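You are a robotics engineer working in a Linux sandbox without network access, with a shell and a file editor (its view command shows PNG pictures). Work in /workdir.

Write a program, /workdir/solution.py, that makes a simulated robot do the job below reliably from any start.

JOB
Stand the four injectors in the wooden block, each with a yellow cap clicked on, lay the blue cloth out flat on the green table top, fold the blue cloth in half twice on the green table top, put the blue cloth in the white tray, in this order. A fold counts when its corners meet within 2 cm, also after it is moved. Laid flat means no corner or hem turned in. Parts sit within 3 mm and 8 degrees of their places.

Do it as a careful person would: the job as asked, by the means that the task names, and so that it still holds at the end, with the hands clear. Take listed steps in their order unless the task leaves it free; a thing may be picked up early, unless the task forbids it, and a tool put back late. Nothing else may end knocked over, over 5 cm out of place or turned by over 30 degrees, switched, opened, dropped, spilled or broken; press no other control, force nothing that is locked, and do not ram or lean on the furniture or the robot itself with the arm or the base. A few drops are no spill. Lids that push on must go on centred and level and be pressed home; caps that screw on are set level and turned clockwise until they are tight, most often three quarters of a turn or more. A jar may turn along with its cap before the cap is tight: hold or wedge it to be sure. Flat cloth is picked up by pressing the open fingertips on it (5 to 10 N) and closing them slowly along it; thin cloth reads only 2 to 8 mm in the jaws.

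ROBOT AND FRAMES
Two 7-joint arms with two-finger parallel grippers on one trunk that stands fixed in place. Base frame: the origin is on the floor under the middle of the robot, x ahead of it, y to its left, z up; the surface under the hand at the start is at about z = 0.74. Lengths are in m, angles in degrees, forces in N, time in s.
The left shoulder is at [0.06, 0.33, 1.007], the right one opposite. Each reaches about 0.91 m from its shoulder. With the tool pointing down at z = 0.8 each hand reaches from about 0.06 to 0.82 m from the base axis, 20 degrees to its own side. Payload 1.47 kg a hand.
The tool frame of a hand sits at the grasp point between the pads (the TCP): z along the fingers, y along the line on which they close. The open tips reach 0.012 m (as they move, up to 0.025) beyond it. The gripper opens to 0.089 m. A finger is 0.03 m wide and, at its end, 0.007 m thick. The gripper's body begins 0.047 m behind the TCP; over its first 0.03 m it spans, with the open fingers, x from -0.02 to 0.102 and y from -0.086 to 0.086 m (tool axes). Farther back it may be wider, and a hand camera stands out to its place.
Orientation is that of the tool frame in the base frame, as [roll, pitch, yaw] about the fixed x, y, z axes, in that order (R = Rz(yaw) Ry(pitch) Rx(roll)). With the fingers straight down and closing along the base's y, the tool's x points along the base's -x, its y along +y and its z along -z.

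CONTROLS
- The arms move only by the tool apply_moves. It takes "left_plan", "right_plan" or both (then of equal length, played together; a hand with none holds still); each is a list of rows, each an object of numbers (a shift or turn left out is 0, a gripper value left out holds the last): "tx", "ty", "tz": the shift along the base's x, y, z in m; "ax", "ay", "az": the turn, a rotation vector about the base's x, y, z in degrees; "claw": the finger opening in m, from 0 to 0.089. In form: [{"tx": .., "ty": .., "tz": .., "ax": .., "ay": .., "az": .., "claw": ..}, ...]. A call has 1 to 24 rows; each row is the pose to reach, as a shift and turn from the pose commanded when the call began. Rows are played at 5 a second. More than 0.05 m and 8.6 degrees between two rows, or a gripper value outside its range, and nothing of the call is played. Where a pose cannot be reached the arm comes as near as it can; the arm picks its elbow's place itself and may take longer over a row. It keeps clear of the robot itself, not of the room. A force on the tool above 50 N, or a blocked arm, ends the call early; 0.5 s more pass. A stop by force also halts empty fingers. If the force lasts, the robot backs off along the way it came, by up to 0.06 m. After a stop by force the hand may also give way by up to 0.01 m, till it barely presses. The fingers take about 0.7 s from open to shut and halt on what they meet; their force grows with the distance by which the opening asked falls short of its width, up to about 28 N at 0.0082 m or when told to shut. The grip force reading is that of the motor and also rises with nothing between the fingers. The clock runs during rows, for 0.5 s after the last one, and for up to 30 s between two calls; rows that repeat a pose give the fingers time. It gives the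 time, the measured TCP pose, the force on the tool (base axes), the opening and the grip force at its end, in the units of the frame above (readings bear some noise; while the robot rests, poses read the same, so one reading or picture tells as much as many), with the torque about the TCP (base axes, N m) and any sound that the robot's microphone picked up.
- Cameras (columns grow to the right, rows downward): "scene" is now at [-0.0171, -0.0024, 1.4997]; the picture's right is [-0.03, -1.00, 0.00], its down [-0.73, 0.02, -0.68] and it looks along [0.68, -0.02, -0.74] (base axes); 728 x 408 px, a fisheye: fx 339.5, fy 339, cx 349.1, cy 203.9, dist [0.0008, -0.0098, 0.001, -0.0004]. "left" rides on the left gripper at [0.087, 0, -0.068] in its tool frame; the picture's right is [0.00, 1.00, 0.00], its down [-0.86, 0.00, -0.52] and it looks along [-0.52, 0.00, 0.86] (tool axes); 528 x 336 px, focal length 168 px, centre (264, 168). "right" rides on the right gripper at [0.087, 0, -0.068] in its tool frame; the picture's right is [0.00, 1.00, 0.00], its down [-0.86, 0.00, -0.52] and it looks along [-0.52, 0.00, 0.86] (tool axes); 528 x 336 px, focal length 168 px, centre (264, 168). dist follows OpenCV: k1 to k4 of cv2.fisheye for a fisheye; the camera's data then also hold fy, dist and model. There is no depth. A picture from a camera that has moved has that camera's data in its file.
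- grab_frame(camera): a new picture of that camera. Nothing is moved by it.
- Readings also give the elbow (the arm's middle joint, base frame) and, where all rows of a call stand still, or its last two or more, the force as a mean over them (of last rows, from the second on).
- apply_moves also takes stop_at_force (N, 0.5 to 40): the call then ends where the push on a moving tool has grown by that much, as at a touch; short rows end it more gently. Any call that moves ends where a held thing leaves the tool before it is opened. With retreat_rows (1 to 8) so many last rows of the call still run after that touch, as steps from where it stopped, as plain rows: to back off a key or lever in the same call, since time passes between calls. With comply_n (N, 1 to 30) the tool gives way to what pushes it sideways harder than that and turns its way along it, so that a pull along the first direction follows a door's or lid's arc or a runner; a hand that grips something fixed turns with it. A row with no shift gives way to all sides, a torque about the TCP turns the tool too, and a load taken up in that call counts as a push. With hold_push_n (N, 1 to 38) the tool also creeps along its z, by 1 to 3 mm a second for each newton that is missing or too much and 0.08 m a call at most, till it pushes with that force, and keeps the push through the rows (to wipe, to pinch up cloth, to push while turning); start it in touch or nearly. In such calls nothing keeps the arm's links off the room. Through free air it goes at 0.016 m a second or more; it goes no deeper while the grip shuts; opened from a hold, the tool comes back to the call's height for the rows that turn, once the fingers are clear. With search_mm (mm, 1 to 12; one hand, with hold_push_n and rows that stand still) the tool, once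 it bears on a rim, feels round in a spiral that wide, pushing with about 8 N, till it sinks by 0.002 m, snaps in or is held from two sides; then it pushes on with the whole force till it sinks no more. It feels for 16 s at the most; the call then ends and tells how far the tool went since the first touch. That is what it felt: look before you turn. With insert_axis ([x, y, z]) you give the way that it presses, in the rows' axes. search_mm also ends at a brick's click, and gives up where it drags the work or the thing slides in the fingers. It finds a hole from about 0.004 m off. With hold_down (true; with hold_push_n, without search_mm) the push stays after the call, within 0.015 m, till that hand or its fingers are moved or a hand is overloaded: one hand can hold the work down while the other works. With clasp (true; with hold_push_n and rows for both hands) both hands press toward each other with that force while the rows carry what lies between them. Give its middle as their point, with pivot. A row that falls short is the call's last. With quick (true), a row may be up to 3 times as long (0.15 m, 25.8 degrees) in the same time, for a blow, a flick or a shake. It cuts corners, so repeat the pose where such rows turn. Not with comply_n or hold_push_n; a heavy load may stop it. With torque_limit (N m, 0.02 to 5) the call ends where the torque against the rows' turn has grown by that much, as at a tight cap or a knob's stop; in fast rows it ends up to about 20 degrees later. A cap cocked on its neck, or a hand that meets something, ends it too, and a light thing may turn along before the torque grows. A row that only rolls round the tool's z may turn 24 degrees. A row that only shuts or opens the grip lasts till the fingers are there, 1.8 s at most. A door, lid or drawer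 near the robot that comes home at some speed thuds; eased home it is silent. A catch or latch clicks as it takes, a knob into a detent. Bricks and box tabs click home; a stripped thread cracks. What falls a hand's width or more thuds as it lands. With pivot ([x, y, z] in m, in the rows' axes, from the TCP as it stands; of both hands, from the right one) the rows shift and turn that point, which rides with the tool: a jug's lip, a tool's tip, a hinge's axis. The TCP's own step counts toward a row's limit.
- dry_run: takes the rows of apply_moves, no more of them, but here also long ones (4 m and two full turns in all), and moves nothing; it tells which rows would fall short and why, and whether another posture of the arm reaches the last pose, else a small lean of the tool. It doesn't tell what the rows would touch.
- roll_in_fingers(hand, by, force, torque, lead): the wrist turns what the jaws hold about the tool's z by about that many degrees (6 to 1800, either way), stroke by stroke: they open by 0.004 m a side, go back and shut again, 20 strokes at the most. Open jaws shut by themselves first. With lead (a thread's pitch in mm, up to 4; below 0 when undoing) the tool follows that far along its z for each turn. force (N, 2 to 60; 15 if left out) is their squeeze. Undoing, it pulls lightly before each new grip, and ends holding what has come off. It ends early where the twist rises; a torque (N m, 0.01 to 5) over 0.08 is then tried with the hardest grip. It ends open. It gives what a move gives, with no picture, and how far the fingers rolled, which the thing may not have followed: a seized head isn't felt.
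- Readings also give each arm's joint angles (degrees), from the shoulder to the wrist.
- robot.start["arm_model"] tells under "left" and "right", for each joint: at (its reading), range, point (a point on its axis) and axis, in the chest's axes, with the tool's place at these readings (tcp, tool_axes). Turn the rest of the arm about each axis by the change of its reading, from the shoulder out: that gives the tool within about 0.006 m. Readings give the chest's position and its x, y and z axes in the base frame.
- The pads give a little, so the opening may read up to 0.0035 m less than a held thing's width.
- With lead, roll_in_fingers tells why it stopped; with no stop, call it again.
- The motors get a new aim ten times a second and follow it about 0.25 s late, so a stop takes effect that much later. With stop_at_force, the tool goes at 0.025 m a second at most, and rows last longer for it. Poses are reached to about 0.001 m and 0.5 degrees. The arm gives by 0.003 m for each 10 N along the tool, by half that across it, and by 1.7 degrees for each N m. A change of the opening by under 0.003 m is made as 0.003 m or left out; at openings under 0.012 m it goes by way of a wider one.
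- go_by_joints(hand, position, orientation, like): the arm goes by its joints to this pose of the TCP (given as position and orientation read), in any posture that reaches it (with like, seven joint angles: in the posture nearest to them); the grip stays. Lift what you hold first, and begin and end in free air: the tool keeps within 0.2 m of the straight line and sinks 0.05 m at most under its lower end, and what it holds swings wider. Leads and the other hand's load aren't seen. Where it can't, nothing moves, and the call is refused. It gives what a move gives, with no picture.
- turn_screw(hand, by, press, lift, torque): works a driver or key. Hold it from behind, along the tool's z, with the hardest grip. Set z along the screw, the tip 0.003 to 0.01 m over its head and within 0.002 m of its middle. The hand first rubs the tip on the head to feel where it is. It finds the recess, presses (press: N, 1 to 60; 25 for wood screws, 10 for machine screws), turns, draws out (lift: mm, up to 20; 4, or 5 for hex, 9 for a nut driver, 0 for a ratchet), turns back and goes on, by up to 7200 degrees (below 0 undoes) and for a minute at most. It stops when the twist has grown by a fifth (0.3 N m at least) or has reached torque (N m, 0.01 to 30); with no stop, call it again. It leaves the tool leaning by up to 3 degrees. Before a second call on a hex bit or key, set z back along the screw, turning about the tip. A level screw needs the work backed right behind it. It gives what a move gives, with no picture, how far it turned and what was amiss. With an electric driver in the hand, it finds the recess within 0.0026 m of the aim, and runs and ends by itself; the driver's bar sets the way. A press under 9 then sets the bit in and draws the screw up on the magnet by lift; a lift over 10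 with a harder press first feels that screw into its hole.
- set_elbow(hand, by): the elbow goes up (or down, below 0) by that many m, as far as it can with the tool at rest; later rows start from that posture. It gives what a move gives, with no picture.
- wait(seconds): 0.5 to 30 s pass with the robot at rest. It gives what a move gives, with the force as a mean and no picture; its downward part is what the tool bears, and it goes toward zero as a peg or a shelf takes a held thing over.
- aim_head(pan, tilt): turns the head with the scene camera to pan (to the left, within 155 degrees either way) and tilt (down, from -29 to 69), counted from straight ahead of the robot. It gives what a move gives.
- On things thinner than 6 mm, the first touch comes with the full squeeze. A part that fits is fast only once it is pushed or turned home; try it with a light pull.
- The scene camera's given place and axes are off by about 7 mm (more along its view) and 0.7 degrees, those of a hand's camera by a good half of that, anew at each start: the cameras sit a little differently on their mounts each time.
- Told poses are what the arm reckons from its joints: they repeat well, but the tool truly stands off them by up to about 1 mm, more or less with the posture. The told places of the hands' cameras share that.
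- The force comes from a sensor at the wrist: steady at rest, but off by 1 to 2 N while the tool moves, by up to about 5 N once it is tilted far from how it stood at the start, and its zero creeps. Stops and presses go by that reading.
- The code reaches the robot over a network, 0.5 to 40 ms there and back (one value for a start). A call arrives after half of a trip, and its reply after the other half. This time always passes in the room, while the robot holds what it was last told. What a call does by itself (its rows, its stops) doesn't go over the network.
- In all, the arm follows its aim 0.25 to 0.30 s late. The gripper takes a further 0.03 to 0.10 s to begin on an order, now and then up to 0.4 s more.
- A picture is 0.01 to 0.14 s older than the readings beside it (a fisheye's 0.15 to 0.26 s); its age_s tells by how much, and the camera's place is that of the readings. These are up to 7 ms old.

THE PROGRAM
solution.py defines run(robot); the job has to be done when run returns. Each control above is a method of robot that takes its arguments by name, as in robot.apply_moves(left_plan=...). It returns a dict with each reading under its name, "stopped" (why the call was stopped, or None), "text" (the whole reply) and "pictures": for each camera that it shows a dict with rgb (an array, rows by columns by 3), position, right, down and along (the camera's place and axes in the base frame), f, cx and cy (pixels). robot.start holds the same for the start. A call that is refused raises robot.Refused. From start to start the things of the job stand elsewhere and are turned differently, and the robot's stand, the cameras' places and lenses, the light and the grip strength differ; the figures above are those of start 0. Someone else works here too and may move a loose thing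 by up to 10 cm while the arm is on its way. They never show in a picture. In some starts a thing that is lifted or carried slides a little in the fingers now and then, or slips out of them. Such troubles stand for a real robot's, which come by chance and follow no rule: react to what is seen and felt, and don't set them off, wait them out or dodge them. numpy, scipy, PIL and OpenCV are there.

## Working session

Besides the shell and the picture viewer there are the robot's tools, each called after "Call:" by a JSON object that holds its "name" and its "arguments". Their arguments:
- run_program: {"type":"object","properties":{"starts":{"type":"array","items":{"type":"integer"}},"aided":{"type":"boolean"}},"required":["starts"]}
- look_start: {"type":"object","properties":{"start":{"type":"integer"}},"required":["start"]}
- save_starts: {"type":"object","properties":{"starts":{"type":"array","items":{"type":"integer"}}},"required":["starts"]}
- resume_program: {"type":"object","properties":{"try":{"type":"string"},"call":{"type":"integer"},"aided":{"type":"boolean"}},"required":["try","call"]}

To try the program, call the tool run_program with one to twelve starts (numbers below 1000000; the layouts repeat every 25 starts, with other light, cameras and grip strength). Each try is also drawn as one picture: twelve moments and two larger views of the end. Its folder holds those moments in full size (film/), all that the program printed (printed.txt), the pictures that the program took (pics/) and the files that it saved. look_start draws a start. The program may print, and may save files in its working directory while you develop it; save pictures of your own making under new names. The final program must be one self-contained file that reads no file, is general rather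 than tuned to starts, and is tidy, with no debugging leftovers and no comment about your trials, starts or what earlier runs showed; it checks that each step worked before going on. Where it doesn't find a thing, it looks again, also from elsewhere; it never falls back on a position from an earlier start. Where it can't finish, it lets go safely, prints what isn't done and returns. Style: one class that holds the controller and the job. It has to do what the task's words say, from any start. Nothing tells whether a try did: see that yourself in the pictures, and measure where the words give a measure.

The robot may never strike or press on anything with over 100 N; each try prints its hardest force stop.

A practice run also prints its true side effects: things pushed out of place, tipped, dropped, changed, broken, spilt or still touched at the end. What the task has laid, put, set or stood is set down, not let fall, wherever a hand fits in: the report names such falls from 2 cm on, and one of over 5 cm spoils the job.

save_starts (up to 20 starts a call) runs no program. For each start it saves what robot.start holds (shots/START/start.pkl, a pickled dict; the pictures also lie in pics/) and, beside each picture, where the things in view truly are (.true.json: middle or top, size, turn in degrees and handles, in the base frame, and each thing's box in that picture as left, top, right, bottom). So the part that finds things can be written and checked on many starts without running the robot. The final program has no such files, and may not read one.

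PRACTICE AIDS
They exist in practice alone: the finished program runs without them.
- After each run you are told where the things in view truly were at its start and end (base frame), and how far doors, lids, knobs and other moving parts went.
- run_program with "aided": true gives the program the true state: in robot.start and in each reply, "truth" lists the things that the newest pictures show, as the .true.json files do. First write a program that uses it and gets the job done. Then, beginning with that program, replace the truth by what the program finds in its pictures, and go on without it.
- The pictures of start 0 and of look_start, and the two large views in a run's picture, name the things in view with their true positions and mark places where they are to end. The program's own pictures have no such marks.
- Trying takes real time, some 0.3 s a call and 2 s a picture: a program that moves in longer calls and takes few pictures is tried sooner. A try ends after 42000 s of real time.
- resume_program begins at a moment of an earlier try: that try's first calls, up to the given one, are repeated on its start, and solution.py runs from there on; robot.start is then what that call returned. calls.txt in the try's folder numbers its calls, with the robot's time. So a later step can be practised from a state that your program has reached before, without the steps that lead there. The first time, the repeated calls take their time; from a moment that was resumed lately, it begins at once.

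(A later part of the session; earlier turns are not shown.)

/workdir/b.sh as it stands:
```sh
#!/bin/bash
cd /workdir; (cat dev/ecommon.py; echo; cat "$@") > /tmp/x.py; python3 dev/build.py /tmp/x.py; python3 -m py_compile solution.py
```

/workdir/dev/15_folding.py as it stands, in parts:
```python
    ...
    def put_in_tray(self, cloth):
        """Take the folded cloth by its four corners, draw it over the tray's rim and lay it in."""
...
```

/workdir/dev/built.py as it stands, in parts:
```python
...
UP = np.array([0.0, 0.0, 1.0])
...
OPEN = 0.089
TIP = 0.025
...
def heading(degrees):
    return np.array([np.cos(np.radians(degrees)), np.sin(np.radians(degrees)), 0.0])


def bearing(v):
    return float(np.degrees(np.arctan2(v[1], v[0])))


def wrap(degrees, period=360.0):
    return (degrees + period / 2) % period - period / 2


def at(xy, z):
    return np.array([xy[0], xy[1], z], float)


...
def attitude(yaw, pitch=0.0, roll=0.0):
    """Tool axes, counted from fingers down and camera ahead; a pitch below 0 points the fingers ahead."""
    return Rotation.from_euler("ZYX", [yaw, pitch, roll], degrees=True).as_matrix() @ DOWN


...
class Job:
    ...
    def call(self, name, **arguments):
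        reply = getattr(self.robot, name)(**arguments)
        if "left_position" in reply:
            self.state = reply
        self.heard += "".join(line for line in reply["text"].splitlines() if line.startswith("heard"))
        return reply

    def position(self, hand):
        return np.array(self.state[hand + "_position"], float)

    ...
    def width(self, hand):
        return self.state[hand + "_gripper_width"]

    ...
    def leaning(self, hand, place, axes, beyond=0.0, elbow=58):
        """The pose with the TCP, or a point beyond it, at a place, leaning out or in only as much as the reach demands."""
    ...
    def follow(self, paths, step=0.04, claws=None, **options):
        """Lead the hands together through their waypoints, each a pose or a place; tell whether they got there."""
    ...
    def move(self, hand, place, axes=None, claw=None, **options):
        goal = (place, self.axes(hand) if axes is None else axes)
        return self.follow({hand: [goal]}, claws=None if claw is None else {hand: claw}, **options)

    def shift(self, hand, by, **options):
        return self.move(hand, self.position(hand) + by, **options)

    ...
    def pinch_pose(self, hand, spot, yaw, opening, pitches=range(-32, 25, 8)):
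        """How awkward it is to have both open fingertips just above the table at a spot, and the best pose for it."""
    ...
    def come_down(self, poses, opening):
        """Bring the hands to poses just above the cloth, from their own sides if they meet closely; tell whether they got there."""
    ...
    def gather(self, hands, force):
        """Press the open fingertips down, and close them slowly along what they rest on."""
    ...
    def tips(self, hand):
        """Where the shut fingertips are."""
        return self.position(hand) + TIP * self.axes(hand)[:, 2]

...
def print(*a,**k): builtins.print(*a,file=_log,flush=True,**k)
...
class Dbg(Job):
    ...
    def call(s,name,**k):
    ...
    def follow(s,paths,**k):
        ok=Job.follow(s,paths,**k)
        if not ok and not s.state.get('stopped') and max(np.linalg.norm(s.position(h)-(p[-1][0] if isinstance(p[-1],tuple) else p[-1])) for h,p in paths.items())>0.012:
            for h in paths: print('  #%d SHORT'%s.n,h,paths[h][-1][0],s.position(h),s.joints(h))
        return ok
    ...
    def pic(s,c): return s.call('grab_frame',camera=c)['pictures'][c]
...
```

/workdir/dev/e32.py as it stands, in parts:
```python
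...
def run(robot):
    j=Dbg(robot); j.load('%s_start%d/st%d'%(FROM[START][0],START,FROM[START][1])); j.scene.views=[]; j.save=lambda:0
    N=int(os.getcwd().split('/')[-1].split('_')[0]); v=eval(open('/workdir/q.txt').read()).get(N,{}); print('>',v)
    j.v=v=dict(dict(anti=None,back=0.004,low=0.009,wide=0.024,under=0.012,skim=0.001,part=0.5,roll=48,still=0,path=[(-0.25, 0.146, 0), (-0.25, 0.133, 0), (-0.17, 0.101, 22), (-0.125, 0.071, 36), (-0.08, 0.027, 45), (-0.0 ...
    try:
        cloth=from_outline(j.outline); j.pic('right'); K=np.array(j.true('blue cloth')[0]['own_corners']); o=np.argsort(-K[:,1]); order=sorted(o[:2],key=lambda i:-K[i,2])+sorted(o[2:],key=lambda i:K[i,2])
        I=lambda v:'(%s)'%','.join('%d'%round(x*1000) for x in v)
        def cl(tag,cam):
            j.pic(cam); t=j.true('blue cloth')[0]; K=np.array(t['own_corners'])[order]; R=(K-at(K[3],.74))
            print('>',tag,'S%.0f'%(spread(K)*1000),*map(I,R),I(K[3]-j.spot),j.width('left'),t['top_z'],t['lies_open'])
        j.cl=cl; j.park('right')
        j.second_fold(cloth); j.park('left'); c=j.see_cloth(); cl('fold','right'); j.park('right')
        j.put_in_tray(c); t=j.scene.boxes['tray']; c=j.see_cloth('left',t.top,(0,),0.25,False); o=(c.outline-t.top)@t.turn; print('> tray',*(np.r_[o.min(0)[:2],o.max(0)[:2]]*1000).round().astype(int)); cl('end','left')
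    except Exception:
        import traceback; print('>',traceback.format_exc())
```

```bash
cd /workdir; cat g.sh cl.sh cm.sh pw.sh p2.sh km.sh; ls runs | tail -30; cat runs/059*/pics/*.true.json | head -0; ls runs/059*/ runs/059*/pics | head -40
```

```text
#!/bin/bash
for r in "$@"; do for d in /workdir/runs/${r}_*; do echo "== ${d##*/}"; grep -E "^>|STOP|SHORT|Error|other arm" $d/log.txt | sed -E 's/ +/ /g; s/\[ /[/g; s/ \]/]/g; s/^> //' | cut -c1-200; done; done
#!/bin/bash
# condensed cloth log
python3 - "$@" <<'PY'
import sys,re,glob
for d in sorted(glob.glob('/workdir/runs/'+sys.argv[1]+'*')):
    print('==',d.split('/')[-1]); lo,hi=(int(x) for x in (sys.argv[2:4] or (0,99999))); n=0; taut=[]
    for l in open(d+'/log.txt'):
        l=re.sub(r'array|np.float64','',l.rstrip()); l=re.sub(r' +',' ',l).replace('[ ','[').replace(' ]',']')
        l=re.sub(r'(\.\d{4})\d+',r'\1',l).replace('; the commanded pose is now the measured one','').replace('apply_moves stopped in ','').replace('the held thing left the tool','LOST')
        if l.startswith(('cal',' File',' ^',' ~')) or l.endswith('can: row 1') or l.startswith(' elbow') or '^^' in l or 'stops so far' in l: continue
        m=re.search(r'#(\d+)',l); n=int(m[1]) if m else n
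        if l.startswith(' taut'): w=l.split(); taut.append('%d:%.1f'%(float(w[1])*1000,float(w[2]))); continue
        if taut and lo<=n<=hi: print(' taut',*(taut if len(taut)<5 else [taut[0],'..']+taut[-3:]))
        taut=[]
        if ' pinch ' in l: l=re.sub(r"[{}'():]|, 0\.\d+\]",'',l).replace('left','L').replace('right','R')
        if lo<=n<=hi: print(l[:170])
PY
#!/bin/bash
# montage of cloth pictures: cm.sh RUN scale starts...
python3 - "$@" <<'PY'
import sys,glob,cv2,numpy as np
run,sc=sys.argv[1],float(sys.argv[2]); rows=[]
for s in sys.argv[3:]:
    s,_,r=s.partition(':'); lo,hi=(int(x) for x in (r.split('-') if r else (0,9999)))
    ims=[]
    for f in sorted(glob.glob('/workdir/runs/%s_start%s/c0*.png'%(run,s))):
        n=int(f[-8:-4])
        if lo<=n<=hi:
            i=cv2.resize(cv2.imread(f)[10:235,15:-15],None,fx=sc,fy=sc,interpolation=cv2.INTER_AREA); cv2.putText(i,'%s:%d'%(s,n),(2,10),0,0.35,(0,255,255),1); ims.append(i)
    rows+=ims
cols=int(1500/rows[0].shape[1])
while len(rows)%cols: rows.append(rows[0]*0)
cv2.imwrite('/workdir/pics/m.png',np.vstack([np.hstack(rows[i:i+cols]) for i in range(0,len(rows),cols)]))
PY
#!/bin/bash
# pw.sh RUN camera scale lo hi : pictures of one camera
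python3 - "$@" <<'PY'
exec(open('/workdir/dev/off.py').read())
d=glob.glob('/workdir/runs/'+sys.argv[1]+'*')[0]; ims=[]
for cam in sys.argv[2].split(','):
  cam,_,r=cam.partition('=')
  fs=sorted(glob.glob(d+'/pics/*_%s.png'%cam),key=lambda f:int(f.split('/')[-1].split('_')[0]))
  for f in eval('fs[%s]'%(r or ':')):
    i=cv2.imread(f)[...,::-1]; i=i[60:300,104:424] if i.shape[0]==336 else i[100:340,220:540]
    i=np.clip(i*(130/np.percentile(i,70)),0,255).astype(np.uint8).copy(); cv2.putText(i,f.split('/')[-1][:-4],(2,12),0,0.4,(255,255,0),1); ims.append(i)
sc=float(sys.argv[3]); tile(ims,min(len(ims),int(1500/320/sc)),sc)
PY
#!/bin/bash
cd /workdir; c=$1; sc=$2; shift; shift; for r in "$@"; do ./pw.sh $r $c $sc; cp pics/m.png /tmp/p_$r.png; done
python3 -c "
import cv2,sys,numpy as np; I=[cv2.imread('/tmp/p_%s.png'%r) for r in sys.argv[1:]]; W=max(i.shape[1] for i in I); cv2.imwrite('pics/m.png',np.vstack([np.pad(i,((0,0),(0,W-i.shape[1]),(0,0))) for i in I]))" "$@"
#!/bin/bash
# km.sh scale RUN... : montage of corner close-ups, one row per run
python3 - "$@" <<'PY'
import sys,glob,cv2,numpy as np
sc=float(sys.argv[1]); ims=[]
for r in sys.argv[2:]:
  for f in sorted(glob.glob('/workdir/runs/%s*/k0*.png'%r)):
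    i=cv2.resize(cv2.imread(f),None,fx=sc,fy=sc,interpolation=cv2.INTER_AREA); cv2.putText(i,f.split('start')[1].replace('/k0',':')[:-4],(2,10),0,0.35,(0,255,255),1); ims.append(i)
cols=min(len(ims),int(1500/ims[0].shape[1]))
while len(ims)%cols: ims.append(ims[0]*0)
cv2.imwrite('/workdir/pics/m.png',np.vstack([np.hstack(ims[i:i+cols]) for i in range(0,len(ims),cols)]))
PY
046_start126
047_start126
048_start126
049_start126
050_start126
051_start150
051_start151
051_start152
051_start153
051_start154
051_start156
051_start157
051_start158
051_start159
051_start161
051_start163
051_start164
052_start126
053_start126
054_start157
055_start157
056_start157
057_start157
058_start157
059_start157
060_start126
061_start126
062_start126
063_start126
064_start126
runs/059_start157/:
c0023.png
c0042.png
calls.txt
film
film.png
log.txt
pics
printed.txt
solution.py

runs/059_start157/pics:
324_right.json
324_right.png
325_right.json
325_right.png
334_left.json
334_left.png
336_left.json
336_left.png
338_left.json
338_left.png
345_right.json
345_right.png
348_right.json
348_right.png
349_right.json
349_right.png
353_left.json
353_left.png
355_left.json
355_left.png
357_left.json
357_left.png
359_left.json
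359_left.png
368_left.json
368_left.png
369_left.json
369_left.pngcat: 'runs/059*/pics/*.true.json': No such file or directory
```

```bash
cd /workdir && ./g.sh 059 060 061 062 | cut -c1-220; ./p2.sh left 0.62 059 060 061
```

```text
== 059_start157
{}
hang2 S12 (2,11,19) (-5,9,15) (-3,1,16) (0,0,22) (-70,-216,22) 0.0079 0.91 0.1
laid S9 (3,1,1) (2,-6,1) (1,-6,6) (0,0,7) (-77,-91,7) 0.0084 0.765 0.26
bent S9 (4,2,1) (3,-6,1) (2,-5,5) (0,0,7) (-76,-91,7) 0.004 0.782 0.21
fold S8 (2,3,1) (2,-4,1) (1,-4,5) (0,0,7) (-73,-101,7) 0.0889 0.757 0.26
near S8 (2,3,1) (2,-4,1) (1,-4,5) (0,0,7) (-73,-101,7) 0.0356 0.757 0.26
under S9 (2,4,1) (2,-4,1) (1,-4,5) (0,0,7) (-74,-108,7) 0.0356 0.763 0.25
shut S9 (2,3,1) (2,-4,1) (1,-4,6) (0,0,7) (-75,-111,7) 0.0048 0.768 0.24
side S8 (3,3,1) (1,-4,1) (0,-3,5) (0,0,7) (137,21,7) 0.0048 0.8 0.2
tray -92 -94 107 106
end S7 (0,4,5) (1,-1,5) (0,-2,9) (0,0,11) (234,196,11) 0.0884 0.761 0.26
== 060_start126
{}
hang2 S34 (-1,34,17) (-1,23,15) (-1,12,16) (0,0,21) (-67,-225,21) 0.0045 0.917 0.07
laid S11 (-5,5,1) (3,-3,2) (1,-2,4) (0,0,8) (-76,-96,8) 0.0039 0.79 0.24
bent S11 (-6,5,1) (2,-3,2) (0,-2,3) (0,0,7) (-75,-97,7) 0.0039 0.78 0.22
fold S12 (-7,6,1) (2,-2,2) (0,-1,2) (0,0,7) (-74,-104,7) 0.0888 0.77 0.25
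near S12 (-7,6,1) (2,-2,2) (0,-1,2) (0,0,7) (-74,-104,7) 0.0357 0.77 0.25
under S13 (-7,7,1) (2,-2,1) (0,0,2) (0,0,7) (-74,-107,7) 0.0357 0.769 0.24
shut S12 (-7,7,1) (1,-2,1) (-1,0,2) (0,0,7) (-74,-110,7) 0.0033 0.77 0.25
side S26 (-19,-11,1) (-15,-21,4) (-2,-2,7) (0,0,10) (142,61,10) 0.0033 0.796 0.25
tray -86 -93 83 84
end S28 (-11,-22,5) (-6,-27,8) (-2,-2,10) (0,0,14) (174,264,14) 0.0888 0.761 0.28
== 061_start126
{}
hang2 S43 (2,43,17) (1,25,10) (-1,15,11) (0,0,18) (-73,-243,18) 0.006 0.909 0.09
laid S19 (-10,14,1) (0,-2,1) (1,-2,2) (0,0,8) (-85,-89,8) 0.006 0.77 0.24
fold S20 (-10,14,1) (0,-2,1) (1,-3,2) (0,0,8) (-85,-89,8) 0.0888 0.766 0.25
near S20 (-10,14,1) (0,-2,1) (1,-3,2) (0,0,8) (-85,-89,8) 0.0357 0.766 0.25
under S20 (-10,15,1) (0,-1,1) (1,-2,2) (0,0,9) (-85,-93,9) 0.0357 0.766 0.25
shut S20 (-10,14,1) (0,-2,1) (1,-3,2) (0,0,9) (-85,-93,9) 0.0036 0.769 0.24
side S29 (-19,-6,1) (-15,-23,1) (-3,-4,6) (0,0,11) (146,62,11) 0.0036 0.799 0.25
tray -88 -91 82 88
end S31 (-10,-20,5) (-3,-30,5) (0,-4,10) (0,0,14) (172,268,14) 0.0888 0.76 0.29
== 062_start126
{'anti': 10, 'still': 0.5, 'under': 0.018}
hang2 S31 (10,28,10) (5,21,12) (2,12,13) (0,0,17) (-79,-242,17) 0.0045 0.918 0.08
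laid S9 (0,4,1) (2,-1,1) (0,-1,3) (0,0,9) (-89,-87,9) 0.0045 0.77 0.25
bent S9 (0,4,1) (3,-1,1) (0,0,3) (0,0,9) (-91,-94,9) 0.0045 0.779 0.22
fold S9 (0,3,1) (3,-2,1) (0,-1,3) (0,0,9) (-91,-93,9) 0.0888 0.767 0.26
near S9 (0,3,1) (3,-2,1) (0,-1,3) (0,0,9) (-91,-93,9) 0.036 0.767 0.26
under S9 (0,3,1) (3,-2,1) (0,-1,3) (0,0,9) (-91,-99,9) 0.036 0.767 0.25
shut S8 (-1,2,1) (2,-3,1) (-1,-2,3) (0,0,8) (-89,-105,8) 0.0024 0.767 0.25
side S22 (-15,-8,1) (-16,-14,2) (-16,-11,7) (0,0,9) (121,92,9) 0.0021 0.817 0.22
tray -106 -77 73 102
end S17 (-6,-10,5) (-5,-15,6) (-4,-14,7) (0,0,13) (150,285,13) 0.0888 0.771 0.25
```

View /workdir/pics/m.png

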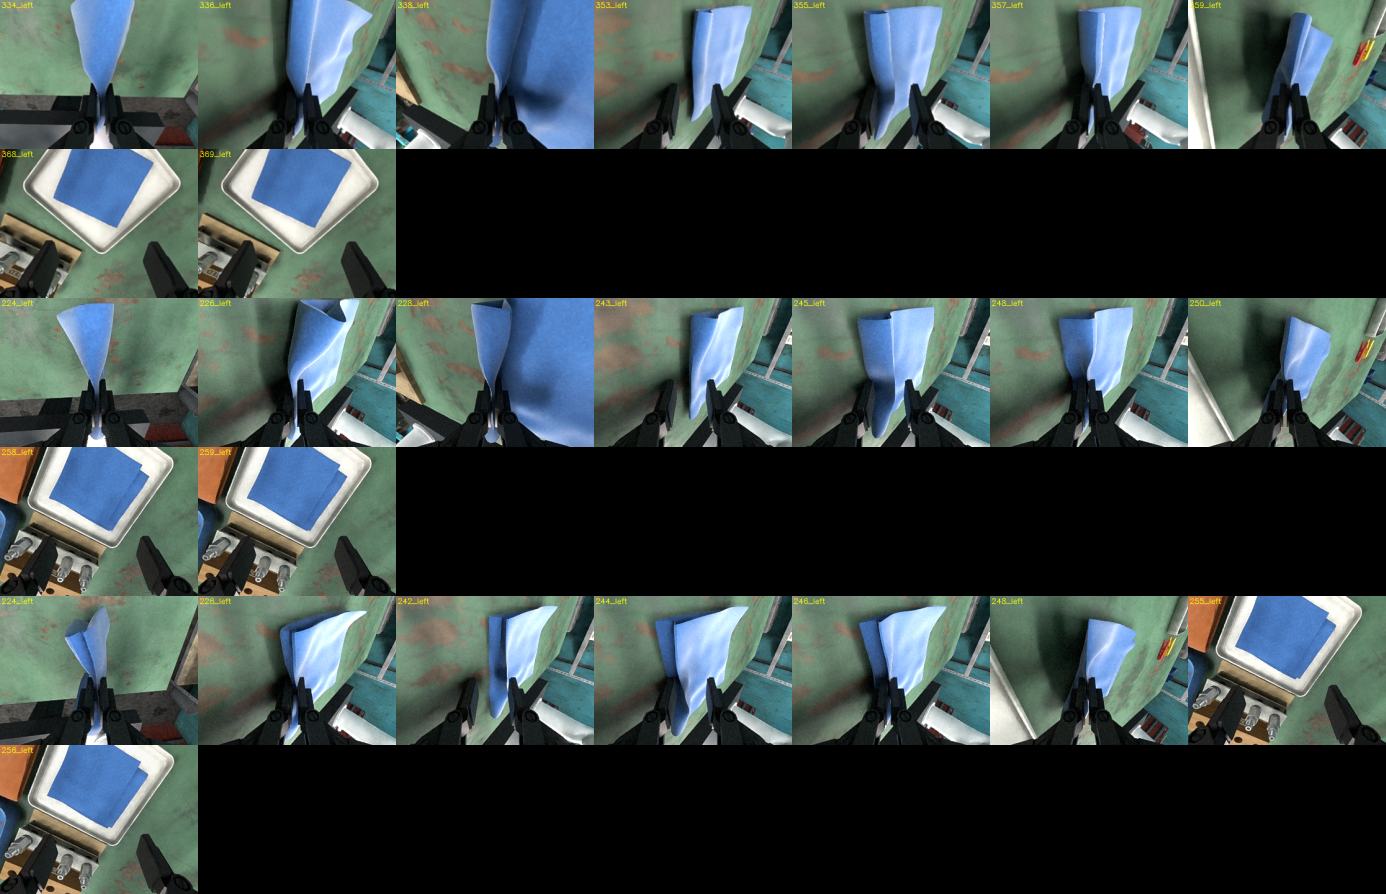

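```bash
cd /workdir && cp dev/15_folding.py dev/old15e.txt && python3 - <<'E'
s=open('dev/old15d.txt').read()
s=s[:s.index('    def skimming(')]
s+='''    def spread_fingers(self, hand, opening, force):
        """Press the shut fingertips down and open them slowly, which draws the ridge between them flat."""
        self.call("apply_moves", **{hand + "_plan": [{}] * 3}, hold_push_n=force)
        for _ in range(4):
            widths = [*np.arange(max(self.width(hand) + 0.007, 0.014), opening, 0.007), opening, opening]
            rows = [{"claw": float(width), "tx": 0.0002 * (-1) ** index} for index, width in enumerate(widths)]
            if not self.call("apply_moves", **{hand + "_plan": rows}, hold_push_n=force)["stopped"]:
                break
'''
open('dev/15_folding.py','w').write(s)
e=open('dev/e32.py').read()
e=e[:e.index("        j.put_in_tray(c)")]
e=e.replace("part=0.5,","part=0.43,yaw=0,pitch=0,opening=0.088,force=9,dx=0,dy=0,f2=6,")
e+='''        yaw=wrap(bearing(c.frame[1]-c.frame[0]),90); mid=c.frame.mean(0)+heading(yaw)*v['dx']+heading(yaw+90)*v['dy']
        pose=j.pinch_pose('left',mid,yaw+v['yaw'],v['opening'],(v['pitch'],))[1]; pose=(pose[0]+UP*0.008,pose[1])
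        j.come_down({'left':pose},v['opening']); j.gather(['left'],v['force']); cl('shut','left')
        low=j.position('left'); j.shift('left',UP*0.03,step=0.01); cl('up3','left'); j.shift('left',UP*0.07,step=0.015); cl('up10','left'); j.pic('scene')
        j.move('left',low+UP*0.006,step=0.015); cl('down','left'); j.spread_fingers('left',OPEN,v['f2']); cl('open','left'); j.shift('left',UP*0.15,step=0.02); cl('end','left')
    except Exception:
        import traceback; print('>',traceback.format_exc())
'''
open('dev/e35.py','w').write(e)
open('q.txt','w').write(repr({65:{},66:dict(yaw=-90,dy=0.02)}))
E
./b.sh dev/e35.py
```

```text
(no output)
```

Call:
{"name": "resume_program", "arguments": {"try": "041_start126", "call": 176, "aided": true}}

```text
start 126: the program ran to its end; ended at 464 s after 42 calls; force stops 0; side effects: none; picture: runs/065_start126/film.png
truly, at the start (base frame, m): tested injector middle [0.57, 0.344, 0.802], turned -90.0 degrees; tested injector middle [0.57, 0.298, 0.802], turned -90.0 degrees; tested injector middle [0.57, 0.252, 0.802], turned -90.0 degrees; tested injector middle [0.57, 0.206, 0.802], turned -90.0 degrees; yellow dust cap middle [0.528, 0.278, 0.759], turned -95.0 degrees; yellow dust cap middle [0.524, 0.373, 0.759], turned 161.0 degrees; yellow dust cap middle [0.529, 0.33, 0.759], turned 143.0 degrees; yellow dust cap middle [0.407, 0.355, 0.759], turned 63.0 degrees; blue cloth middle [0.413, -0.366, 0.757], its own corners [[0.519, -0.292, 0.741], [0.479, -0.402, 0.741], [0.343, -0.378, 0.741], [0.331, -0.284, 0.741]], 29% lying open; green table top top [0.67, 0.09, 0.74], turned -90.0 degrees; cloth tray top [0.74, 0.275, 0.744], turned -90.0 degrees; carrying block middle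 [0.472, 0.275, 0.777], turned -90.0 degrees; injector board middle [0.48, 0.275, 0.77], turned -90.0 degrees; red peg middle [0.685, -0.255, 0.746], turned -4.0 degrees; yellow peg middle [0.685, -0.305, 0.746], turned 5.0 degrees
truly, at the end (base frame, m): tested injector middle [0.57, 0.344, 0.802], turned -90.0 degrees; tested injector middle [0.57, 0.298, 0.802], turned -90.0 degrees; tested injector middle [0.57, 0.252, 0.802], turned -90.0 degrees; tested injector middle [0.57, 0.206, 0.802], turned -90.0 degrees; yellow dust cap middle [0.528, 0.278, 0.759], turned -95.0 degrees; yellow dust cap middle [0.407, 0.355, 0.759], turned 63.0 degrees; blue cloth middle [0.487, -0.069, 0.751], its own corners [[0.413, -0.136, 0.741], [0.412, -0.136, 0.746], [0.42, -0.12, 0.741], [0.431, -0.137, 0.741]], 21% lying open; green table top top [0.67, 0.09, 0.74], turned -90.0 degrees; cloth tray top [0.74, 0.275, 0.744], turned -90.0 degrees; red peg middle [0.685, -0.255, 0.746], turned -4.0 degrees; yellow peg middle [0.685, -0.305, 0.746], turned 5.0 degrees; carrying block middle [0.472, 0.275, 0.777], turned -90.0 degrees; injector board middle [0.48, 0.275, 0.77], turned -90.0 degrees; peg tin middle [0.795, -0.275, 0.755], turned 0.0 degrees
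```

Call:
{"name": "resume_program", "arguments": {"try": "041_start126", "call": 176, "aided": true}}

```text
start 126: the program ran to its end; ended at 458 s after 42 calls; force stops 0; side effects: none; picture: runs/066_start126/film.png
truly, at the start (base frame, m): tested injector middle [0.57, 0.344, 0.802], turned -90.0 degrees; tested injector middle [0.57, 0.298, 0.802], turned -90.0 degrees; tested injector middle [0.57, 0.252, 0.802], turned -90.0 degrees; tested injector middle [0.57, 0.206, 0.802], turned -90.0 degrees; yellow dust cap middle [0.528, 0.278, 0.759], turned -95.0 degrees; yellow dust cap middle [0.524, 0.373, 0.759], turned 161.0 degrees; yellow dust cap middle [0.529, 0.33, 0.759], turned 143.0 degrees; yellow dust cap middle [0.407, 0.355, 0.759], turned 63.0 degrees; blue cloth middle [0.413, -0.366, 0.757], its own corners [[0.519, -0.292, 0.741], [0.479, -0.402, 0.741], [0.343, -0.378, 0.741], [0.331, -0.284, 0.741]], 29% lying open; green table top top [0.67, 0.09, 0.74], turned -90.0 degrees; cloth tray top [0.74, 0.275, 0.744], turned -90.0 degrees; carrying block middle [0.472, 0.275, 0.777], turned -90.0 degrees; injector board middle [0.48, 0.275, 0.77], turned -90.0 degrees; red peg middle [0.685, -0.255, 0.746], turned -4.0 degrees; yellow peg middle [0.685, -0.305, 0.746], turned 5.0 degrees
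truly, at the end (base frame, m): tested injector middle [0.57, 0.344, 0.802], turned -90.0 degrees; tested injector middle [0.57, 0.298, 0.802], turned -90.0 degrees; tested injector middle [0.57, 0.252, 0.802], turned -90.0 degrees; tested injector middle [0.57, 0.206, 0.802], turned -90.0 degrees; yellow dust cap middle [0.528, 0.278, 0.759], turned -95.0 degrees; yellow dust cap middle [0.524, 0.373, 0.759], turned 161.0 degrees; yellow dust cap middle [0.529, 0.33, 0.759], turned 143.0 degrees; yellow dust cap middle [0.407, 0.355, 0.759], turned 63.0 degrees; blue cloth middle [0.513, -0.062, 0.752], its own corners [[0.44, -0.133, 0.741], [0.429, -0.126, 0.741], [0.495, -0.12, 0.742], [0.45, -0.116, 0.741]], 20% lying open; green table top top [0.67, 0.09, 0.74], turned -90.0 degrees; cloth tray top [0.74, 0.275, 0.744], turned -90.0 degrees; red peg middle [0.685, -0.255, 0.746], turned -4.0 degrees; carrying block middle [0.472, 0.275, 0.777], turned -90.0 degrees; injector board middle [0.48, 0.275, 0.77], turned -90.0 degrees; yellow peg middle [0.685, -0.305, 0.746], turned 5.0 degrees; peg tin middle [0.795, -0.275, 0.755], turned 0.0 degrees
```

```bash
cd /workdir && ./g.sh 065 066 | cut -c1-220; ./p2.sh left=2:,scene 0.62 065 066
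```

```text
== 065_start126
{}
hang2 S31 (9,29,12) (5,22,13) (1,12,14) (0,0,20) (-71,-242,20) 0.0045 0.917 0.07
laid S9 (2,4,1) (4,-3,1) (0,-1,3) (0,0,8) (-81,-85,8) 0.0045 0.769 0.25
fold S9 (2,4,1) (4,-3,1) (0,-1,2) (0,0,8) (-81,-85,8) 0.0888 0.768 0.26
shut S13 (-5,10,1) (-1,4,1) (-4,3,3) (0,0,8) (-69,-55,8) 0.0051 0.788 0.16
up3 S23 (-7,20,3) (-3,13,4) (-7,9,10) (0,0,13) (-74,-47,13) 0.0048 0.807 0.15
up10 S27 (-6,24,69) (-4,18,70) (-6,5,78) (0,0,80) (-71,-47,80) 0.0048 0.874 0.1
down S33 (-3,32,6) (0,9,7) (-6,8,11) (0,0,13) (-65,-62,13) 0.0048 0.798 0.13
open S21 (8,17,1) (19,-1,1) (1,1,1) (0,0,6) (-79,-87,6) 0.0891 0.773 0.21
end S20 (8,16,1) (19,-1,1) (1,0,1) (0,0,6) (-79,-86,6) 0.0888 0.771 0.21
== 066_start126
{'yaw': -90, 'dy': 0.02}
hang2 S32 (8,30,13) (4,22,13) (0,13,15) (0,0,20) (-69,-245,20) 0.0039 0.917 0.07
laid S9 (0,5,1) (3,-1,1) (-1,0,2) (0,0,8) (-79,-85,8) 0.0039 0.77 0.25
fold S9 (0,5,1) (3,-1,1) (-1,0,2) (0,0,8) (-79,-85,8) 0.0888 0.768 0.25
shut S8 (0,0,1) (4,-4,2) (-1,-1,3) (0,0,7) (-55,-74,7) 0.0072 0.778 0.17
up3 S8 (3,-1,1) (7,-4,2) (2,-2,2) (0,0,4) (-47,-73,4) 0.0069 0.801 0.15
up10 S28 (22,1,43) (13,-2,54) (8,-6,60) (0,0,60) (-40,-70,60) 0.0069 0.871 0.1
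down S27 (22,2,2) (16,3,2) (4,-4,8) (0,0,17) (-52,-72,17) 0.0069 0.788 0.13
open S65 (64,9,2) (19,12,1) (10,-6,1) (0,0,1) (-60,-78,1) 0.0897 0.774 0.2
end S66 (66,6,2) (21,10,1) (11,-7,1) (0,0,1) (-62,-76,1) 0.0888 0.774 0.2
```

View /workdir/pics/m.png

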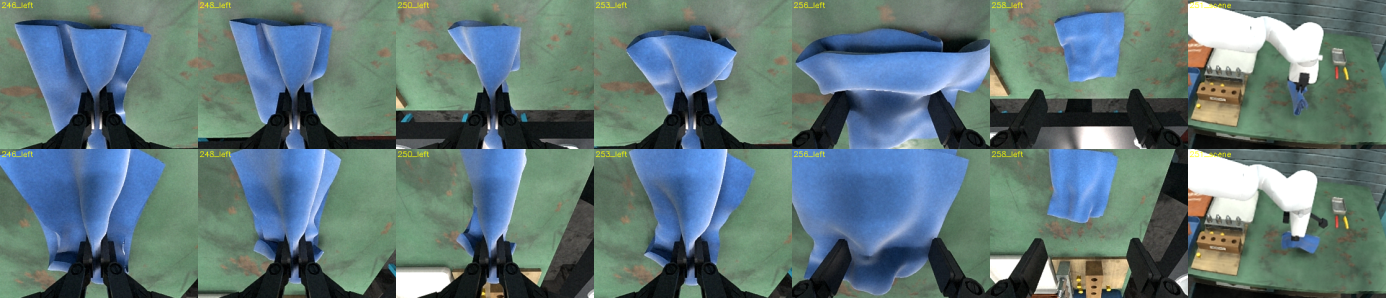

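```bash
cd /workdir && python3 - <<'E'
s=open('dev/15_folding.py').read()
s=s[:s.index('    def spread_fingers(')]
s+='''    def spread_fingers(self, hand, way, opening, force):
        """Press the shut fingertips down and slide one of them away in a direction, which draws the ridge between them flat."""
        self.call("apply_moves", **{hand + "_plan": [{}] * 3}, hold_push_n=force)
        for _ in range(4):
            start = self.width(hand)
            rows = [dict(zip(("tx", "ty", "claw"), map(float, np.r_[way[:2] * (width - start) * 0.55, width])))
                    for width in [*np.arange(max(start + 0.007, 0.014), opening, 0.007), opening, opening]]
            if not self.call("apply_moves", **{hand + "_plan": rows}, hold_push_n=force)["stopped"]:
                break

    def put_in_tray(self, cloth):
        """Pinch up all layers beside the crease, draw the cloth over the tray's rim and spread it out inside."""
        v, tray = self.v, self.scene.boxes["tray"]
        yaw = wrap(bearing(cloth.frame[1] - cloth.frame[0]), 90)
        middle = cloth.frame.mean(axis=0) + heading(yaw) * v["dx"]
        offsets = cloth.outline - middle
        reach = offsets[np.abs(offsets @ heading(yaw)) < 0.02] @ heading(yaw + 90)
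        spot = middle + heading(yaw + 90) * (reach.max() - v["inside"] - v["opening"] / 2)
        place, axes = self.pinch_pose("left", spot, yaw, v["opening"], (v["pitch"],))[1]
        self.come_down({"left": (place + UP * 0.008, axes)}, v["opening"])
        self.gather(["left"], v["force"])
        self.cl("shut", "left")
        way = heading(tray.yaw + 90)
        end = at(tray.top, self.scene.table) + way * (0.08 - v["inside"] - v["opening"])
        start = at(tray.top, self.scene.table) - way * 0.19
        axes = attitude(tray.yaw, v["pitch"])
        points = [self.tips("left") + heading(yaw + 90) * 0.025 + UP * 0.015, start + UP * 0.04, start + way * 0.06 + UP * v["high"]]
        self.follow({"left": [self.leaning("left", point, axes, TIP, 40) for point in points]}, step=0.02)
        self.cl("side", "left")
        points = [end - way * 0.05 + UP * v["high"], end + UP * (0.014 + 0.012 * abs(axes[2, 0]))]
        self.follow({"left": [self.leaning("left", point, axes, TIP, 40) for point in points]}, step=0.015)
        self.cl("down", "left")
        self.spread_fingers("left", way, min(v["opening"] + v["more"], OPEN), v["f2"])
        self.cl("open", "left")
        self.shift("left", UP * 0.03 - self.axes("left")[:, 2] * 0.06, step=0.02)
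'''
open('dev/15_folding.py','w').write(s)
e=open('dev/e32.py').read()
e=e.replace("part=0.5,","part=0.43,pitch=0,opening=0.075,force=9,dx=0,inside=0.01,f2=6,more=0.005,high=0.05,")
open('dev/e35.py','w').write(e)
open('q.txt','w').write(repr({67:{},68:dict(opening=0.06,inside=-0.004),69:dict(pitch=-30)}))
E
./b.sh dev/e35.py
```

```text
(no output)
```

Call:
{"name": "resume_program", "arguments": {"try": "041_start126", "call": 176, "aided": true}}

```text
start 126: the program ran to its end; ended at 460 s after 42 calls; force stops 0; side effects: none; picture: runs/067_start126/film.png
truly, at the start (base frame, m): tested injector middle [0.57, 0.344, 0.802], turned -90.0 degrees; tested injector middle [0.57, 0.298, 0.802], turned -90.0 degrees; tested injector middle [0.57, 0.252, 0.802], turned -90.0 degrees; tested injector middle [0.57, 0.206, 0.802], turned -90.0 degrees; yellow dust cap middle [0.528, 0.278, 0.759], turned -95.0 degrees; yellow dust cap middle [0.524, 0.373, 0.759], turned 161.0 degrees; yellow dust cap middle [0.529, 0.33, 0.759], turned 143.0 degrees; yellow dust cap middle [0.407, 0.355, 0.759], turned 63.0 degrees; blue cloth middle [0.413, -0.366, 0.757], its own corners [[0.519, -0.292, 0.741], [0.479, -0.402, 0.741], [0.343, -0.378, 0.741], [0.331, -0.284, 0.741]], 29% lying open; green table top top [0.67, 0.09, 0.74], turned -90.0 degrees; cloth tray top [0.74, 0.275, 0.744], turned -90.0 degrees; carrying block middle [0.472, 0.275, 0.777], turned -90.0 degrees; injector board middle [0.48, 0.275, 0.77], turned -90.0 degrees; red peg middle [0.685, -0.255, 0.746], turned -4.0 degrees; yellow peg middle [0.685, -0.305, 0.746], turned 5.0 degrees
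truly, at the end (base frame, m): tested injector middle [0.57, 0.344, 0.802], turned -90.0 degrees; tested injector middle [0.57, 0.298, 0.802], turned -90.0 degrees; tested injector middle [0.57, 0.252, 0.802], turned -90.0 degrees; tested injector middle [0.57, 0.206, 0.802], turned -90.0 degrees; blue cloth middle [0.738, 0.253, 0.752], its own corners [[0.663, 0.19, 0.747], [0.665, 0.19, 0.753], [0.663, 0.192, 0.745], [0.666, 0.189, 0.746]], 20% lying open; green table top top [0.67, 0.09, 0.74], turned -90.0 degrees; cloth tray top [0.74, 0.275, 0.744], turned -90.0 degrees; white tray middle [0.74, 0.275, 0.751], turned -90.0 degrees; carrying block middle [0.472, 0.275, 0.777], turned -90.0 degrees; injector board middle [0.48, 0.275, 0.77], turned -90.0 degrees; folded orange t-shirt middle [0.793, 0.541, 0.769], turned -89.0 degrees; folded orange t-shirt middle [0.81, 0.546, 0.749], turned -91.0 degrees; orange t-shirt middle [0.463, 0.555, 0.783], its own corners (two of the hem, then the upper outer ends) [[0.344, 0.555, 0.749], [0.502, 0.571, 0.745], [0.364, 0.44, 0.756], [0.385, 0.636, 0.749]], the middle of its top edge [0.591, 0.484, 0.746], 14% lying open; laundry tray middle [0.47, 0.547, 0.762], turned -90.0 degrees
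```

Call:
{"name": "resume_program", "arguments": {"try": "041_start126", "call": 176, "aided": true}}

```text
start 126: the program ran to its end; ended at 460 s after 42 calls; force stops 0; side effects: none; picture: runs/068_start126/film.png
truly, at the start (base frame, m): tested injector middle [0.57, 0.344, 0.802], turned -90.0 degrees; tested injector middle [0.57, 0.298, 0.802], turned -90.0 degrees; tested injector middle [0.57, 0.252, 0.802], turned -90.0 degrees; tested injector middle [0.57, 0.206, 0.802], turned -90.0 degrees; yellow dust cap middle [0.528, 0.278, 0.759], turned -95.0 degrees; yellow dust cap middle [0.524, 0.373, 0.759], turned 161.0 degrees; yellow dust cap middle [0.529, 0.33, 0.759], turned 143.0 degrees; yellow dust cap middle [0.407, 0.355, 0.759], turned 63.0 degrees; blue cloth middle [0.413, -0.366, 0.757], its own corners [[0.519, -0.292, 0.741], [0.479, -0.402, 0.741], [0.343, -0.378, 0.741], [0.331, -0.284, 0.741]], 29% lying open; green table top top [0.67, 0.09, 0.74], turned -90.0 degrees; cloth tray top [0.74, 0.275, 0.744], turned -90.0 degrees; carrying block middle [0.472, 0.275, 0.777], turned -90.0 degrees; injector board middle [0.48, 0.275, 0.77], turned -90.0 degrees; red peg middle [0.685, -0.255, 0.746], turned -4.0 degrees; yellow peg middle [0.685, -0.305, 0.746], turned 5.0 degrees
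truly, at the end (base frame, m): tested injector middle [0.57, 0.344, 0.802], turned -90.0 degrees; tested injector middle [0.57, 0.298, 0.802], turned -90.0 degrees; tested injector middle [0.57, 0.252, 0.802], turned -90.0 degrees; tested injector middle [0.57, 0.206, 0.802], turned -90.0 degrees; blue cloth middle [0.733, 0.266, 0.75], its own corners [[0.654, 0.199, 0.747], [0.656, 0.197, 0.753], [0.657, 0.194, 0.745], [0.66, 0.195, 0.747]], 25% lying open; green table top top [0.67, 0.09, 0.74], turned -90.0 degrees; cloth tray top [0.74, 0.275, 0.744], turned -90.0 degrees; white tray middle [0.74, 0.275, 0.751], turned -90.0 degrees; carrying block middle [0.472, 0.275, 0.777], turned -90.0 degrees; injector board middle [0.48, 0.275, 0.77], turned -90.0 degrees; folded orange t-shirt middle [0.793, 0.541, 0.769], turned -89.0 degrees; folded orange t-shirt middle [0.81, 0.546, 0.749], turned -91.0 degrees; orange t-shirt middle [0.463, 0.555, 0.783], its own corners (two of the hem, then the upper outer ends) [[0.344, 0.555, 0.749], [0.502, 0.571, 0.745], [0.364, 0.44, 0.756], [0.385, 0.636, 0.749]], the middle of its top edge [0.591, 0.484, 0.746], 14% lying open; laundry tray middle [0.47, 0.547, 0.762], turned -90.0 degrees
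```

Call:
{"name": "resume_program", "arguments": {"try": "041_start126", "call": 176, "aided": true}}

```text
start 126: the program ran to its end; ended at 462 s after 43 calls; force stops 0; side effects: none; picture: runs/069_start126/film.png
truly, at the start (base frame, m): tested injector middle [0.57, 0.344, 0.802], turned -90.0 degrees; tested injector middle [0.57, 0.298, 0.802], turned -90.0 degrees; tested injector middle [0.57, 0.252, 0.802], turned -90.0 degrees; tested injector middle [0.57, 0.206, 0.802], turned -90.0 degrees; yellow dust cap middle [0.528, 0.278, 0.759], turned -95.0 degrees; yellow dust cap middle [0.524, 0.373, 0.759], turned 161.0 degrees; yellow dust cap middle [0.529, 0.33, 0.759], turned 143.0 degrees; yellow dust cap middle [0.407, 0.355, 0.759], turned 63.0 degrees; blue cloth middle [0.413, -0.366, 0.757], its own corners [[0.519, -0.292, 0.741], [0.479, -0.402, 0.741], [0.343, -0.378, 0.741], [0.331, -0.284, 0.741]], 29% lying open; green table top top [0.67, 0.09, 0.74], turned -90.0 degrees; cloth tray top [0.74, 0.275, 0.744], turned -90.0 degrees; carrying block middle [0.472, 0.275, 0.777], turned -90.0 degrees; injector board middle [0.48, 0.275, 0.77], turned -90.0 degrees; red peg middle [0.685, -0.255, 0.746], turned -4.0 degrees; yellow peg middle [0.685, -0.305, 0.746], turned 5.0 degrees
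truly, at the end (base frame, m): tested injector middle [0.57, 0.344, 0.802], turned -90.0 degrees; tested injector middle [0.57, 0.298, 0.802], turned -90.0 degrees; tested injector middle [0.57, 0.252, 0.802], turned -90.0 degrees; tested injector middle [0.57, 0.206, 0.802], turned -90.0 degrees; blue cloth middle [0.737, 0.26, 0.752], its own corners [[0.659, 0.197, 0.747], [0.662, 0.195, 0.752], [0.661, 0.198, 0.745], [0.663, 0.196, 0.746]], 22% lying open; green table top top [0.67, 0.09, 0.74], turned -90.0 degrees; cloth tray top [0.74, 0.275, 0.744], turned -90.0 degrees; white tray middle [0.74, 0.275, 0.751], turned -90.0 degrees; carrying block middle [0.472, 0.275, 0.777], turned -90.0 degrees; injector board middle [0.48, 0.275, 0.77], turned -90.0 degrees; folded orange t-shirt middle [0.793, 0.541, 0.769], turned -89.0 degrees; folded orange t-shirt middle [0.81, 0.546, 0.749], turned -91.0 degrees; orange t-shirt middle [0.463, 0.555, 0.783], its own corners (two of the hem, then the upper outer ends) [[0.344, 0.555, 0.749], [0.502, 0.571, 0.745], [0.364, 0.44, 0.756], [0.385, 0.636, 0.749]], the middle of its top edge [0.591, 0.484, 0.746], 14% lying open; laundry tray middle [0.47, 0.547, 0.762], turned -90.0 degrees
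```

```bash
cd /workdir && ./g.sh 067 068 069 | grep -v -E "^(hang2|laid)" | cut -c1-220; ./p2.sh left=2:-1 0.8 067 068 069
```

```text
== 067_start126
{}
fold S9 (0,5,1) (3,-1,1) (0,-1,2) (0,0,8) (-81,-85,8) 0.0888 0.768 0.26
shut S10 (-3,5,1) (1,-1,1) (-3,-1,4) (0,0,9) (-74,-64,9) 0.0129 0.778 0.18
side S9 (-1,6,1) (2,1,1) (-1,1,3) (0,0,8) (168,138,8) 0.0069 0.821 0.15
down S9 (-2,4,5) (1,1,6) (-2,2,8) (0,0,13) (173,242,13) 0.0069 0.794 0.18
open S8 (-2,2,5) (1,-1,6) (-2,0,8) (0,0,13) (174,240,13) 0.0795 0.779 0.2
tray -88 -90 90 44
end S8 (-2,2,5) (1,-1,6) (-2,0,7) (0,0,13) (174,240,13) 0.0885 0.78 0.2
== 068_start126
{'opening': 0.06, 'inside': -0.004}
fold S8 (1,4,1) (4,-2,1) (0,-1,2) (0,0,8) (-83,-84,8) 0.0885 0.768 0.26
shut S8 (1,2,1) (4,-3,2) (-1,-2,2) (0,0,8) (-77,-67,8) 0.0057 0.777 0.21
side S10 (0,-1,1) (4,-4,2) (-1,-1,3) (0,0,10) (165,109,10) 0.0057 0.816 0.19
down S9 (0,-3,5) (3,-1,7) (-3,3,7) (0,0,13) (166,244,13) 0.0057 0.787 0.21
open S9 (1,-4,5) (3,-2,7) (-3,2,8) (0,0,13) (166,247,13) 0.0633 0.776 0.24
tray -86 -91 81 74
end S9 (1,-3,5) (4,-2,7) (-2,2,7) (0,0,13) (165,247,13) 0.0888 0.773 0.25
== 069_start126
{'pitch': -30}
fold S7 (1,4,1) (4,-1,1) (0,-1,2) (0,0,7) (-80,-85,7) 0.0888 0.768 0.25
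shut S10 (-2,3,1) (2,-3,1) (-3,-2,6) (0,0,10) (-71,-61,10) 0.0096 0.774 0.19
side S8 (0,4,1) (3,-1,2) (-1,1,2) (0,0,8) (163,133,8) 0.0063 0.804 0.16
down S9 (-1,4,5) (1,1,6) (-2,2,9) (0,0,13) (168,241,13) 0.0063 0.785 0.17
open S9 (-2,4,5) (1,1,6) (-3,2,8) (0,0,13) (172,245,13) 0.0804 0.778 0.22
tray -90 -87 84 57
end S8 (-1,3,5) (1,1,6) (-3,2,7) (0,0,12) (171,245,12) 0.0888 0.777 0.22
```

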